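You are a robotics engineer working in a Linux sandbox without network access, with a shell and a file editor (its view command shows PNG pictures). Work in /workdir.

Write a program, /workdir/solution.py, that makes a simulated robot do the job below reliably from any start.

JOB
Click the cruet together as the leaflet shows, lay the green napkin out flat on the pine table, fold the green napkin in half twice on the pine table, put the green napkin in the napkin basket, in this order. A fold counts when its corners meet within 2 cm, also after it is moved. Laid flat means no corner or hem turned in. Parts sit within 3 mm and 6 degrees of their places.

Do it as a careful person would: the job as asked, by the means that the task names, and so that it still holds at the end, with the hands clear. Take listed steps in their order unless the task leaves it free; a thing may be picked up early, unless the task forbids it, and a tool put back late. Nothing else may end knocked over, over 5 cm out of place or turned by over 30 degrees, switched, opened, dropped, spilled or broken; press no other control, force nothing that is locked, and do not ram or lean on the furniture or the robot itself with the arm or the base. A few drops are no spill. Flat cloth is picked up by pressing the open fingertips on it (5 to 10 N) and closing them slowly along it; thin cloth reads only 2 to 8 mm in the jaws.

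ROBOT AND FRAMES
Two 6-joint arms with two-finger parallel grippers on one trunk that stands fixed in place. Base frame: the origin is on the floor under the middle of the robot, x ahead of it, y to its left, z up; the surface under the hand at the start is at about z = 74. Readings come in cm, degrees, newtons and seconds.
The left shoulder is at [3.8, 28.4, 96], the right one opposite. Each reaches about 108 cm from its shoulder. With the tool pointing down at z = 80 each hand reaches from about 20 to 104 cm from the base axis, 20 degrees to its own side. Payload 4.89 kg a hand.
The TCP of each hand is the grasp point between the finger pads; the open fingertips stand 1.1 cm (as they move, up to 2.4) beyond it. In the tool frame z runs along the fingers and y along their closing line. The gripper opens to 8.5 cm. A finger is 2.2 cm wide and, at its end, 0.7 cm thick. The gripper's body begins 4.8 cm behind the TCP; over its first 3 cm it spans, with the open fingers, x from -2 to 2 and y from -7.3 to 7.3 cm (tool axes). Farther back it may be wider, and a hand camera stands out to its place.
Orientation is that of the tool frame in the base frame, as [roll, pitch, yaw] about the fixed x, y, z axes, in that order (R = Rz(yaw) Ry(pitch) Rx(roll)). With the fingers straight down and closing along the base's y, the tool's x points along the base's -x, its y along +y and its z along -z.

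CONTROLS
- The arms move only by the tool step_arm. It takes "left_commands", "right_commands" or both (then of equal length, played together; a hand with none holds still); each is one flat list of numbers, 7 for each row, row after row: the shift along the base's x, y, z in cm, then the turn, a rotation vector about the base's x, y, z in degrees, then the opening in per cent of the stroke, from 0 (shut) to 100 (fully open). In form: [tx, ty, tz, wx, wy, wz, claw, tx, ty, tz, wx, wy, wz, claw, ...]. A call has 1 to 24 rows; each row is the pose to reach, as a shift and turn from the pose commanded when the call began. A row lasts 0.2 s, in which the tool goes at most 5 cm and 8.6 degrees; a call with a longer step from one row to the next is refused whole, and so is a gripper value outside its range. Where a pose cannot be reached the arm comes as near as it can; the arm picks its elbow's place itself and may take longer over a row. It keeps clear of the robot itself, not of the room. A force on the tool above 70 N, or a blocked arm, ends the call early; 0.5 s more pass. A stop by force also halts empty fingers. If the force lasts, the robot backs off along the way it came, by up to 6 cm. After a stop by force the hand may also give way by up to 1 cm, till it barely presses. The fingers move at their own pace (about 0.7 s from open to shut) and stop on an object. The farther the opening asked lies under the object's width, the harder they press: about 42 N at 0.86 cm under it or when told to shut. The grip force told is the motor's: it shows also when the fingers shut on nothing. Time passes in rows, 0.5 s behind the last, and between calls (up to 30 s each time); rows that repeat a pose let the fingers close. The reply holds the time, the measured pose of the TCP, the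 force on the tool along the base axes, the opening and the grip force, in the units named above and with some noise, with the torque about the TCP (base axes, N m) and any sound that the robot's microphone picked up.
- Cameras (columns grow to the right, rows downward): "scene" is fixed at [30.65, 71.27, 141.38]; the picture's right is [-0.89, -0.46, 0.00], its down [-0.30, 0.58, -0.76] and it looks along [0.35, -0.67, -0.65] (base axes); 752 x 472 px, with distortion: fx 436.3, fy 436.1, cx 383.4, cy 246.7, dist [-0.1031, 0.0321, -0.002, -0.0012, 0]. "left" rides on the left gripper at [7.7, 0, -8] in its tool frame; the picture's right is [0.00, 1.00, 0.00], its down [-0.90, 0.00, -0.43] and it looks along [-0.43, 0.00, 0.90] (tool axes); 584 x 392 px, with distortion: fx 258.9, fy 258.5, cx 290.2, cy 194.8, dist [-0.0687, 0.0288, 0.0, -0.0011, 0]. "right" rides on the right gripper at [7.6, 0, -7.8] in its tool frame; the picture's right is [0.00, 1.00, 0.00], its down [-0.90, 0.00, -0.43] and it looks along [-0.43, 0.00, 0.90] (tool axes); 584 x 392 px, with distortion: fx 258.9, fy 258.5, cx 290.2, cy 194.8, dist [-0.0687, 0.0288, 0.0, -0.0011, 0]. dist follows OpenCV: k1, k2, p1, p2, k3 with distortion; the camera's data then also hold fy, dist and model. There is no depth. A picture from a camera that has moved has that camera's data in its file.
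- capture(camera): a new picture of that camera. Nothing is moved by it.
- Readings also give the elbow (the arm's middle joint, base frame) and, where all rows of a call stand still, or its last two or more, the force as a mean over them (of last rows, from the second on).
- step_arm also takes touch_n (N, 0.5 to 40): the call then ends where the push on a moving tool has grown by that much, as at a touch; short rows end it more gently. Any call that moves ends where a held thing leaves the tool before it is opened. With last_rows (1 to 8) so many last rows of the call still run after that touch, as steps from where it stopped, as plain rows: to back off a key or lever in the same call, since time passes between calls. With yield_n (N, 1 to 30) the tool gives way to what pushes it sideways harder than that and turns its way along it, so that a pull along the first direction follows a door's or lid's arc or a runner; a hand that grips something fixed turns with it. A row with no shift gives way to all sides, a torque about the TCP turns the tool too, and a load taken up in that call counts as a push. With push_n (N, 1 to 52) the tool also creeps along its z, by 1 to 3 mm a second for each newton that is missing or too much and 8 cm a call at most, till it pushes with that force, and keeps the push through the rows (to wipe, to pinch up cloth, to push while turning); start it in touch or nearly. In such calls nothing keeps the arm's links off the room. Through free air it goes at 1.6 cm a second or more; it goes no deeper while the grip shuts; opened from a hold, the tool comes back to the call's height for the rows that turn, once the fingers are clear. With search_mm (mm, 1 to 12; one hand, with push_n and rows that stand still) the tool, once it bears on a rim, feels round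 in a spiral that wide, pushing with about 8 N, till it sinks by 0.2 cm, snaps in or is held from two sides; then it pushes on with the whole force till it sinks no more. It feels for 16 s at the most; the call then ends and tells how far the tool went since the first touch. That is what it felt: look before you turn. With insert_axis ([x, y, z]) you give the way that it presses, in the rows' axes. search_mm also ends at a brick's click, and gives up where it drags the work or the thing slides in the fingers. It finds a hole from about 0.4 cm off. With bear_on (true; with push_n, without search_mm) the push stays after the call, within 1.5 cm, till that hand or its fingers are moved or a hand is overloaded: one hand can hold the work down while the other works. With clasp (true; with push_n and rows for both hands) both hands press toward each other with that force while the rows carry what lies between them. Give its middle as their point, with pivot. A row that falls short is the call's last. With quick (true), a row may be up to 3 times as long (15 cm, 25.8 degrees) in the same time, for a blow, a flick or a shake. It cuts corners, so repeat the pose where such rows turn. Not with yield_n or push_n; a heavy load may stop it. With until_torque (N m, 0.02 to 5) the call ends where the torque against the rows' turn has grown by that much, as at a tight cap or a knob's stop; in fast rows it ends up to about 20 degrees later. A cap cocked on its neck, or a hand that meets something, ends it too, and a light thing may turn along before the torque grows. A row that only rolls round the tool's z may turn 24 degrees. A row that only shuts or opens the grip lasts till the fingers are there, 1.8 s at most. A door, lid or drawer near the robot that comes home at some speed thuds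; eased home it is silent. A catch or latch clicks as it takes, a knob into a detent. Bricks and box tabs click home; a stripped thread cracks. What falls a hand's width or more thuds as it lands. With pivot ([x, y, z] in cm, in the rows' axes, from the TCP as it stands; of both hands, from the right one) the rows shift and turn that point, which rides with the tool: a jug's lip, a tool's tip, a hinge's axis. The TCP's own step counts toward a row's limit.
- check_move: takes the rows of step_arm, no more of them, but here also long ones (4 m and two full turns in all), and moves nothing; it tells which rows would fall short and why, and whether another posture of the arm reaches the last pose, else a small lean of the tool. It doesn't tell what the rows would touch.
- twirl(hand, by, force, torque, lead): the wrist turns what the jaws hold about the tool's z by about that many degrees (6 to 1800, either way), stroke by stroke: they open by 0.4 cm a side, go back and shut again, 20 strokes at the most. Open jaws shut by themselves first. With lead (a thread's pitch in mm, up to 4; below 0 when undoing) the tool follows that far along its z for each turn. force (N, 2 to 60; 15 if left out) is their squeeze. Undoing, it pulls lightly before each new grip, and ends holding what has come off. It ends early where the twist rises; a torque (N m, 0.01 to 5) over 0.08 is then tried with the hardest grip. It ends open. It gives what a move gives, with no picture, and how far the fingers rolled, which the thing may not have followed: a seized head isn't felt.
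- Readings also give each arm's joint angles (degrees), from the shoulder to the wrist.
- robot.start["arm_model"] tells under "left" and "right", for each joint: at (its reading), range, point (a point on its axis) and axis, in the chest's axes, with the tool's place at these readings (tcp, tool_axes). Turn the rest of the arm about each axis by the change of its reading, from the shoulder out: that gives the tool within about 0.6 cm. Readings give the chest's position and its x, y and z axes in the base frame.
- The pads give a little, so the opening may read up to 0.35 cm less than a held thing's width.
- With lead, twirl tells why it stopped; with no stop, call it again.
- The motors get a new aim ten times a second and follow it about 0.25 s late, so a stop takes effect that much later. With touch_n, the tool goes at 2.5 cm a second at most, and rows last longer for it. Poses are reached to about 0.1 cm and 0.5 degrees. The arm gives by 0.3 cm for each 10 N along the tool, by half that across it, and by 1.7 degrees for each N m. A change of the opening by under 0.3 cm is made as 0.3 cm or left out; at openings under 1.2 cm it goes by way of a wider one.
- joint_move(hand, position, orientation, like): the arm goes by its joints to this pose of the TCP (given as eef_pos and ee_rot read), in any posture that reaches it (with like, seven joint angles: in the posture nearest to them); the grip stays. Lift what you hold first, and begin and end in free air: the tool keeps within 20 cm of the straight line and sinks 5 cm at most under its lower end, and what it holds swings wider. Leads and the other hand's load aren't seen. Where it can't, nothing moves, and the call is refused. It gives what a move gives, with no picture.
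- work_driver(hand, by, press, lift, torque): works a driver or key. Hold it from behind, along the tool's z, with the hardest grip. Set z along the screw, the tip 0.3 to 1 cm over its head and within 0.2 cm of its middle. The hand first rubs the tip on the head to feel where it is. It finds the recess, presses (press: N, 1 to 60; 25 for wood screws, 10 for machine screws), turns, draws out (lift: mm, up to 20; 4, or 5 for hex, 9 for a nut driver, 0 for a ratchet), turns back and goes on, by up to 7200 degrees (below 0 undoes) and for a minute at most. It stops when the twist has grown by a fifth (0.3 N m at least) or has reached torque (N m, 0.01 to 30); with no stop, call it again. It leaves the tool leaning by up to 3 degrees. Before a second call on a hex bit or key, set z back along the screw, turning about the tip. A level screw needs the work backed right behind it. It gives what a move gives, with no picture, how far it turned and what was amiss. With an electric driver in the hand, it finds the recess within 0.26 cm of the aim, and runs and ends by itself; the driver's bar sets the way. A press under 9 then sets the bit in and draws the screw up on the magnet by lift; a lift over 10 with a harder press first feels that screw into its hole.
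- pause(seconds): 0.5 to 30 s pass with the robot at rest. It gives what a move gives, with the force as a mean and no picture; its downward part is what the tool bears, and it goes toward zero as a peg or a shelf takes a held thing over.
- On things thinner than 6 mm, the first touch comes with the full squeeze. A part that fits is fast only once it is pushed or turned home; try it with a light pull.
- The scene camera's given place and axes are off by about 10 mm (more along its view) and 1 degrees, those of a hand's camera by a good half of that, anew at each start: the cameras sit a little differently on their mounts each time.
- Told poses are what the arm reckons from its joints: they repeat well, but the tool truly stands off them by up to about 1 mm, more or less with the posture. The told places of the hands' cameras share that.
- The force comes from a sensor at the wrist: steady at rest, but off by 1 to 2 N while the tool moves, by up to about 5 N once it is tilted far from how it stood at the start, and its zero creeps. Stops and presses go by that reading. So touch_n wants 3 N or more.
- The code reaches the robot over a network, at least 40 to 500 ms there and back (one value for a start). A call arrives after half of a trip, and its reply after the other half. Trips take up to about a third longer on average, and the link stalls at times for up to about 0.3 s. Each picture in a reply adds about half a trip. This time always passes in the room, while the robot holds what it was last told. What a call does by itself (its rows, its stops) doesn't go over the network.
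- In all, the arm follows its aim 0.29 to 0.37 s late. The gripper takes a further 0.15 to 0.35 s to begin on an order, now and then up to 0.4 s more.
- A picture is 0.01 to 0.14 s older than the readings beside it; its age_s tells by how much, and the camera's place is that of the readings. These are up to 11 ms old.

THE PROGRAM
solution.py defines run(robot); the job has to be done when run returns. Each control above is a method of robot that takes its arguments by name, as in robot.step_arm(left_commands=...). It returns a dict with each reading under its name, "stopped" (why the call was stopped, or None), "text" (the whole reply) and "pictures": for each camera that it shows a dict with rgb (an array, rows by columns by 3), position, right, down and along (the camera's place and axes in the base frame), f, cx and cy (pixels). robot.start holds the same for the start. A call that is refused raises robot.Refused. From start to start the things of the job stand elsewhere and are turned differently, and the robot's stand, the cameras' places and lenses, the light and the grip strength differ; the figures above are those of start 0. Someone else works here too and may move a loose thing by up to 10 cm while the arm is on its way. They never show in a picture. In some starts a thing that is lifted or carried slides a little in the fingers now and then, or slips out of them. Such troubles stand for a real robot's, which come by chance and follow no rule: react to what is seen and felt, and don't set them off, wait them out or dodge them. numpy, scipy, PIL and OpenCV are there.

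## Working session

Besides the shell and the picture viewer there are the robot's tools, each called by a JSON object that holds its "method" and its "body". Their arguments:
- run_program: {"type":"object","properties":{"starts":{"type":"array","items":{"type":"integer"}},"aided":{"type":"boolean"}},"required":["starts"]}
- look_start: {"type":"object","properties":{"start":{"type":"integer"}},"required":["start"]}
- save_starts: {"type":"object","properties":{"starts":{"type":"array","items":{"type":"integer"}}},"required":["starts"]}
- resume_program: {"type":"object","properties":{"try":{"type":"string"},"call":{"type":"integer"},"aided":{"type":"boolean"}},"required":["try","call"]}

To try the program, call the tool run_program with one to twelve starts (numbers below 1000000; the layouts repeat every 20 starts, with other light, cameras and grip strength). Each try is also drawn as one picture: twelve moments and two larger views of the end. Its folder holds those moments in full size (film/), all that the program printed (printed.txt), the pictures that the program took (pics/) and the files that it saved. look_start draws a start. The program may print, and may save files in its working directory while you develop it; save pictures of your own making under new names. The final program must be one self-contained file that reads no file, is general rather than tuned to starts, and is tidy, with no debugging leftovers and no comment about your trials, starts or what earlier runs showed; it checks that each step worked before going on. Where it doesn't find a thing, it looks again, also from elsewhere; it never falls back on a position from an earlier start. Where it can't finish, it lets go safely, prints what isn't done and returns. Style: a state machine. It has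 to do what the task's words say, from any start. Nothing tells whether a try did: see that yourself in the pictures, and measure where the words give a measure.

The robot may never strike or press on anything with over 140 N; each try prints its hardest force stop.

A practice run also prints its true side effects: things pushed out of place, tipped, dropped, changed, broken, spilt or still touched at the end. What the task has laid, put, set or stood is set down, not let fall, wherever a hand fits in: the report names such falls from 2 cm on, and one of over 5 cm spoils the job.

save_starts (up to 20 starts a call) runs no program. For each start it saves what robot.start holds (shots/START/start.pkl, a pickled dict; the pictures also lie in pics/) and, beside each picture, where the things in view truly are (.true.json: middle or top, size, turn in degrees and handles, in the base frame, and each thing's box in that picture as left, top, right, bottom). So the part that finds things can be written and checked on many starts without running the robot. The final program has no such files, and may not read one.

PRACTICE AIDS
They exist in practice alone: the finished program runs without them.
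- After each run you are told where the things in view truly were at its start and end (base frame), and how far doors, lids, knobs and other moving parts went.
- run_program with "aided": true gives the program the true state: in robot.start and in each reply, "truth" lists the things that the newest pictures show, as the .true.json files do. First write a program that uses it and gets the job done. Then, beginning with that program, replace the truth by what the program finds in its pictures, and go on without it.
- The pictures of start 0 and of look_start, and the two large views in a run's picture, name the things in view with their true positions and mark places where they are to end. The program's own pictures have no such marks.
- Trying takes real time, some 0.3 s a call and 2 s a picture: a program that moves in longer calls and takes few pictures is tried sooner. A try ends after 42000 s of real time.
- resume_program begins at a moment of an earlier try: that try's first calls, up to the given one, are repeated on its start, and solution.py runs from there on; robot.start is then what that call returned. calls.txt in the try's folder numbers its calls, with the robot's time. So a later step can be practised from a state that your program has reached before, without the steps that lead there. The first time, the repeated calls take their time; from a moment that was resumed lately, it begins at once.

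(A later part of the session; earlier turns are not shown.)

View /workdir/v/a.png

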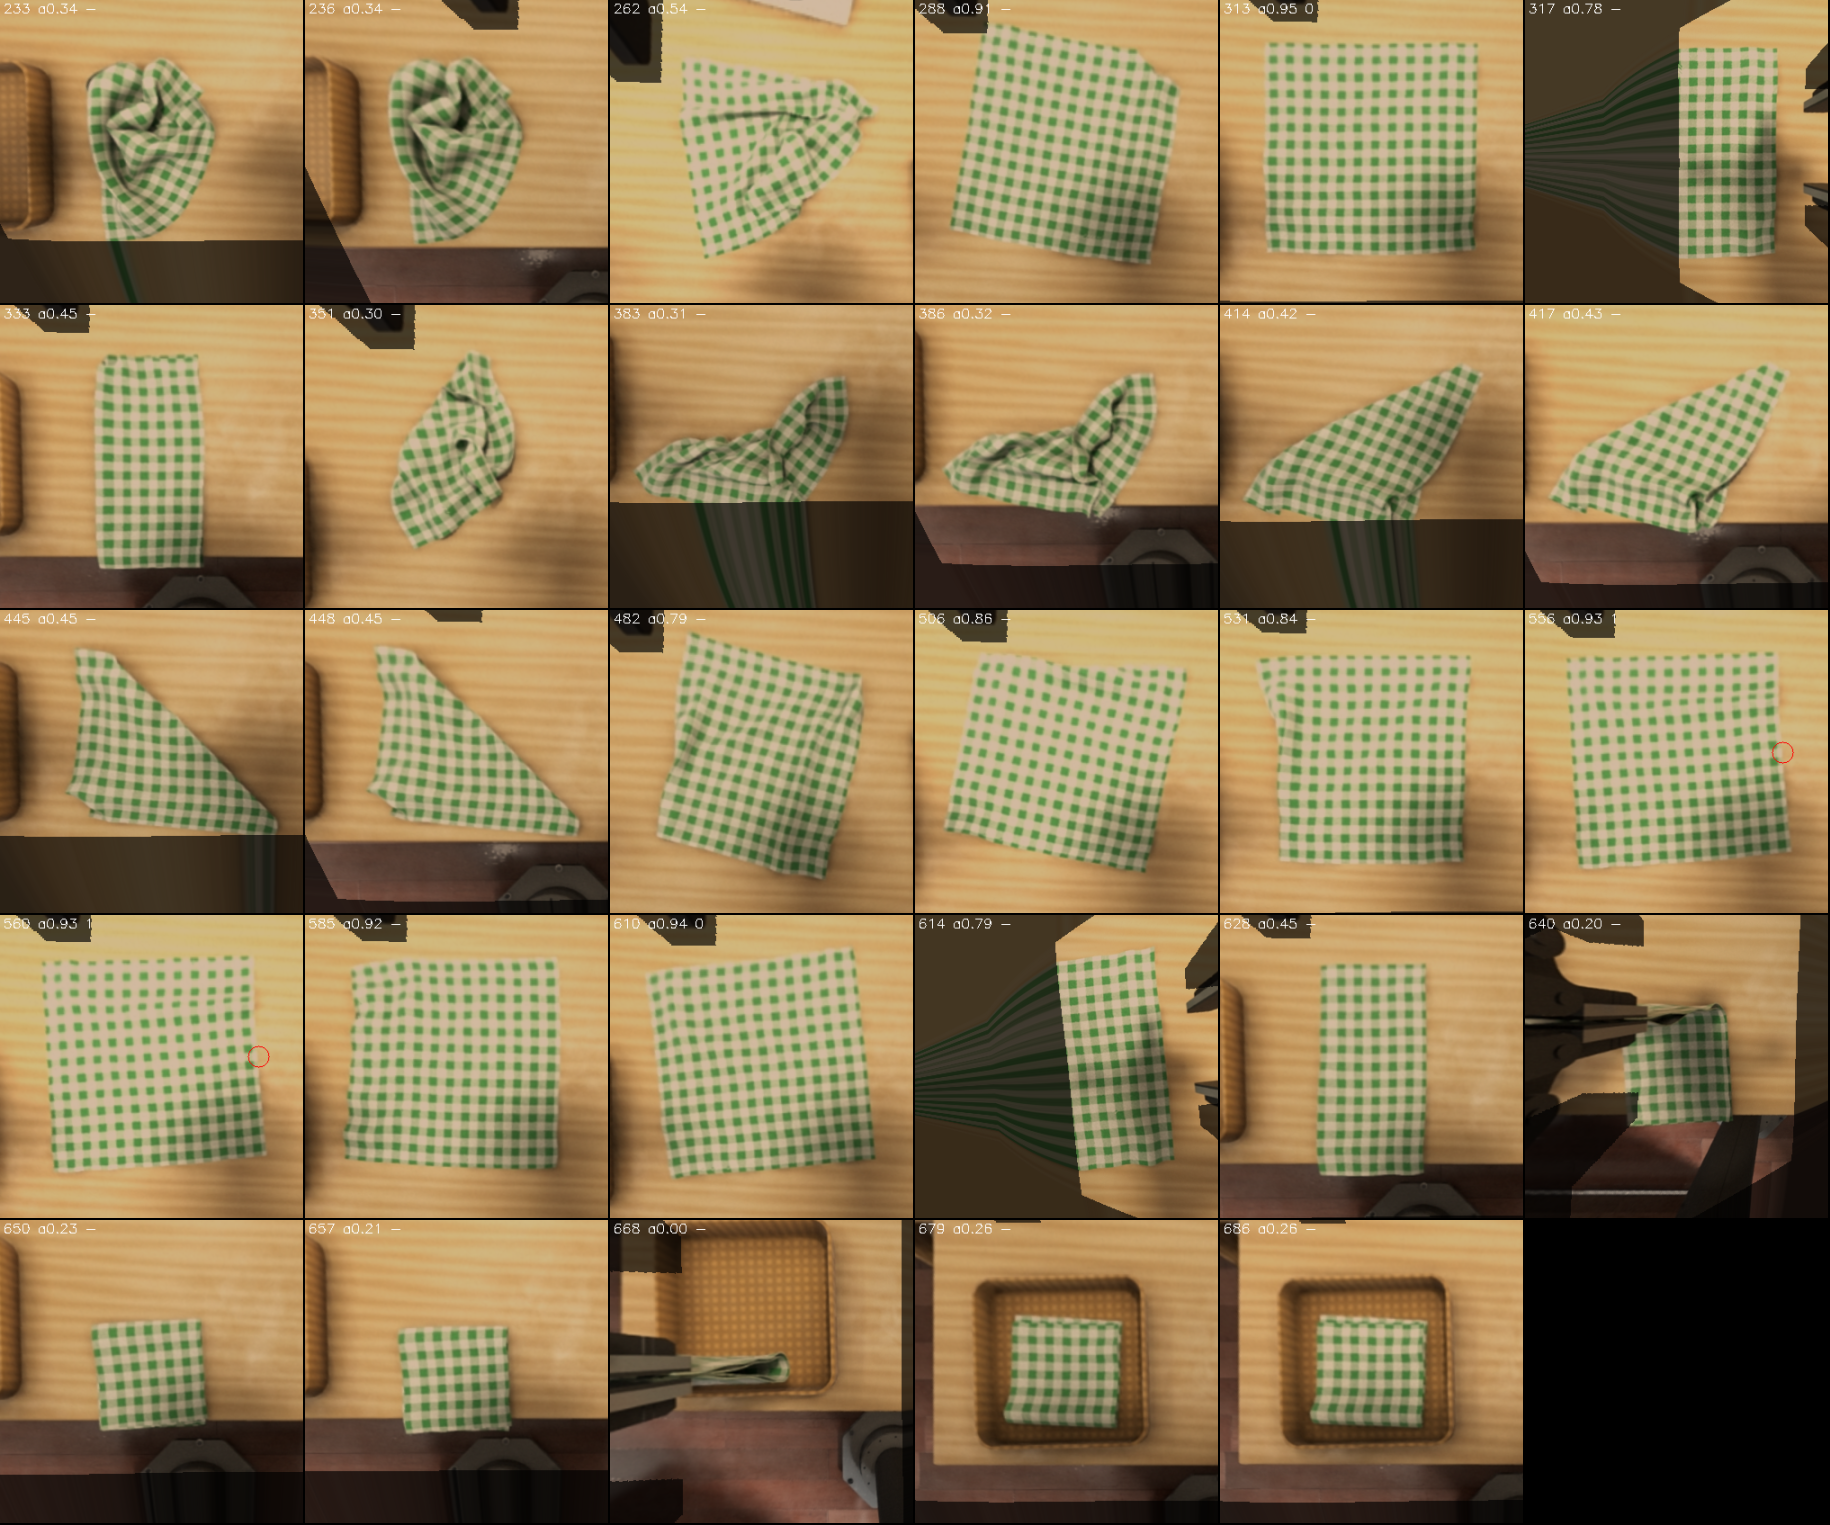

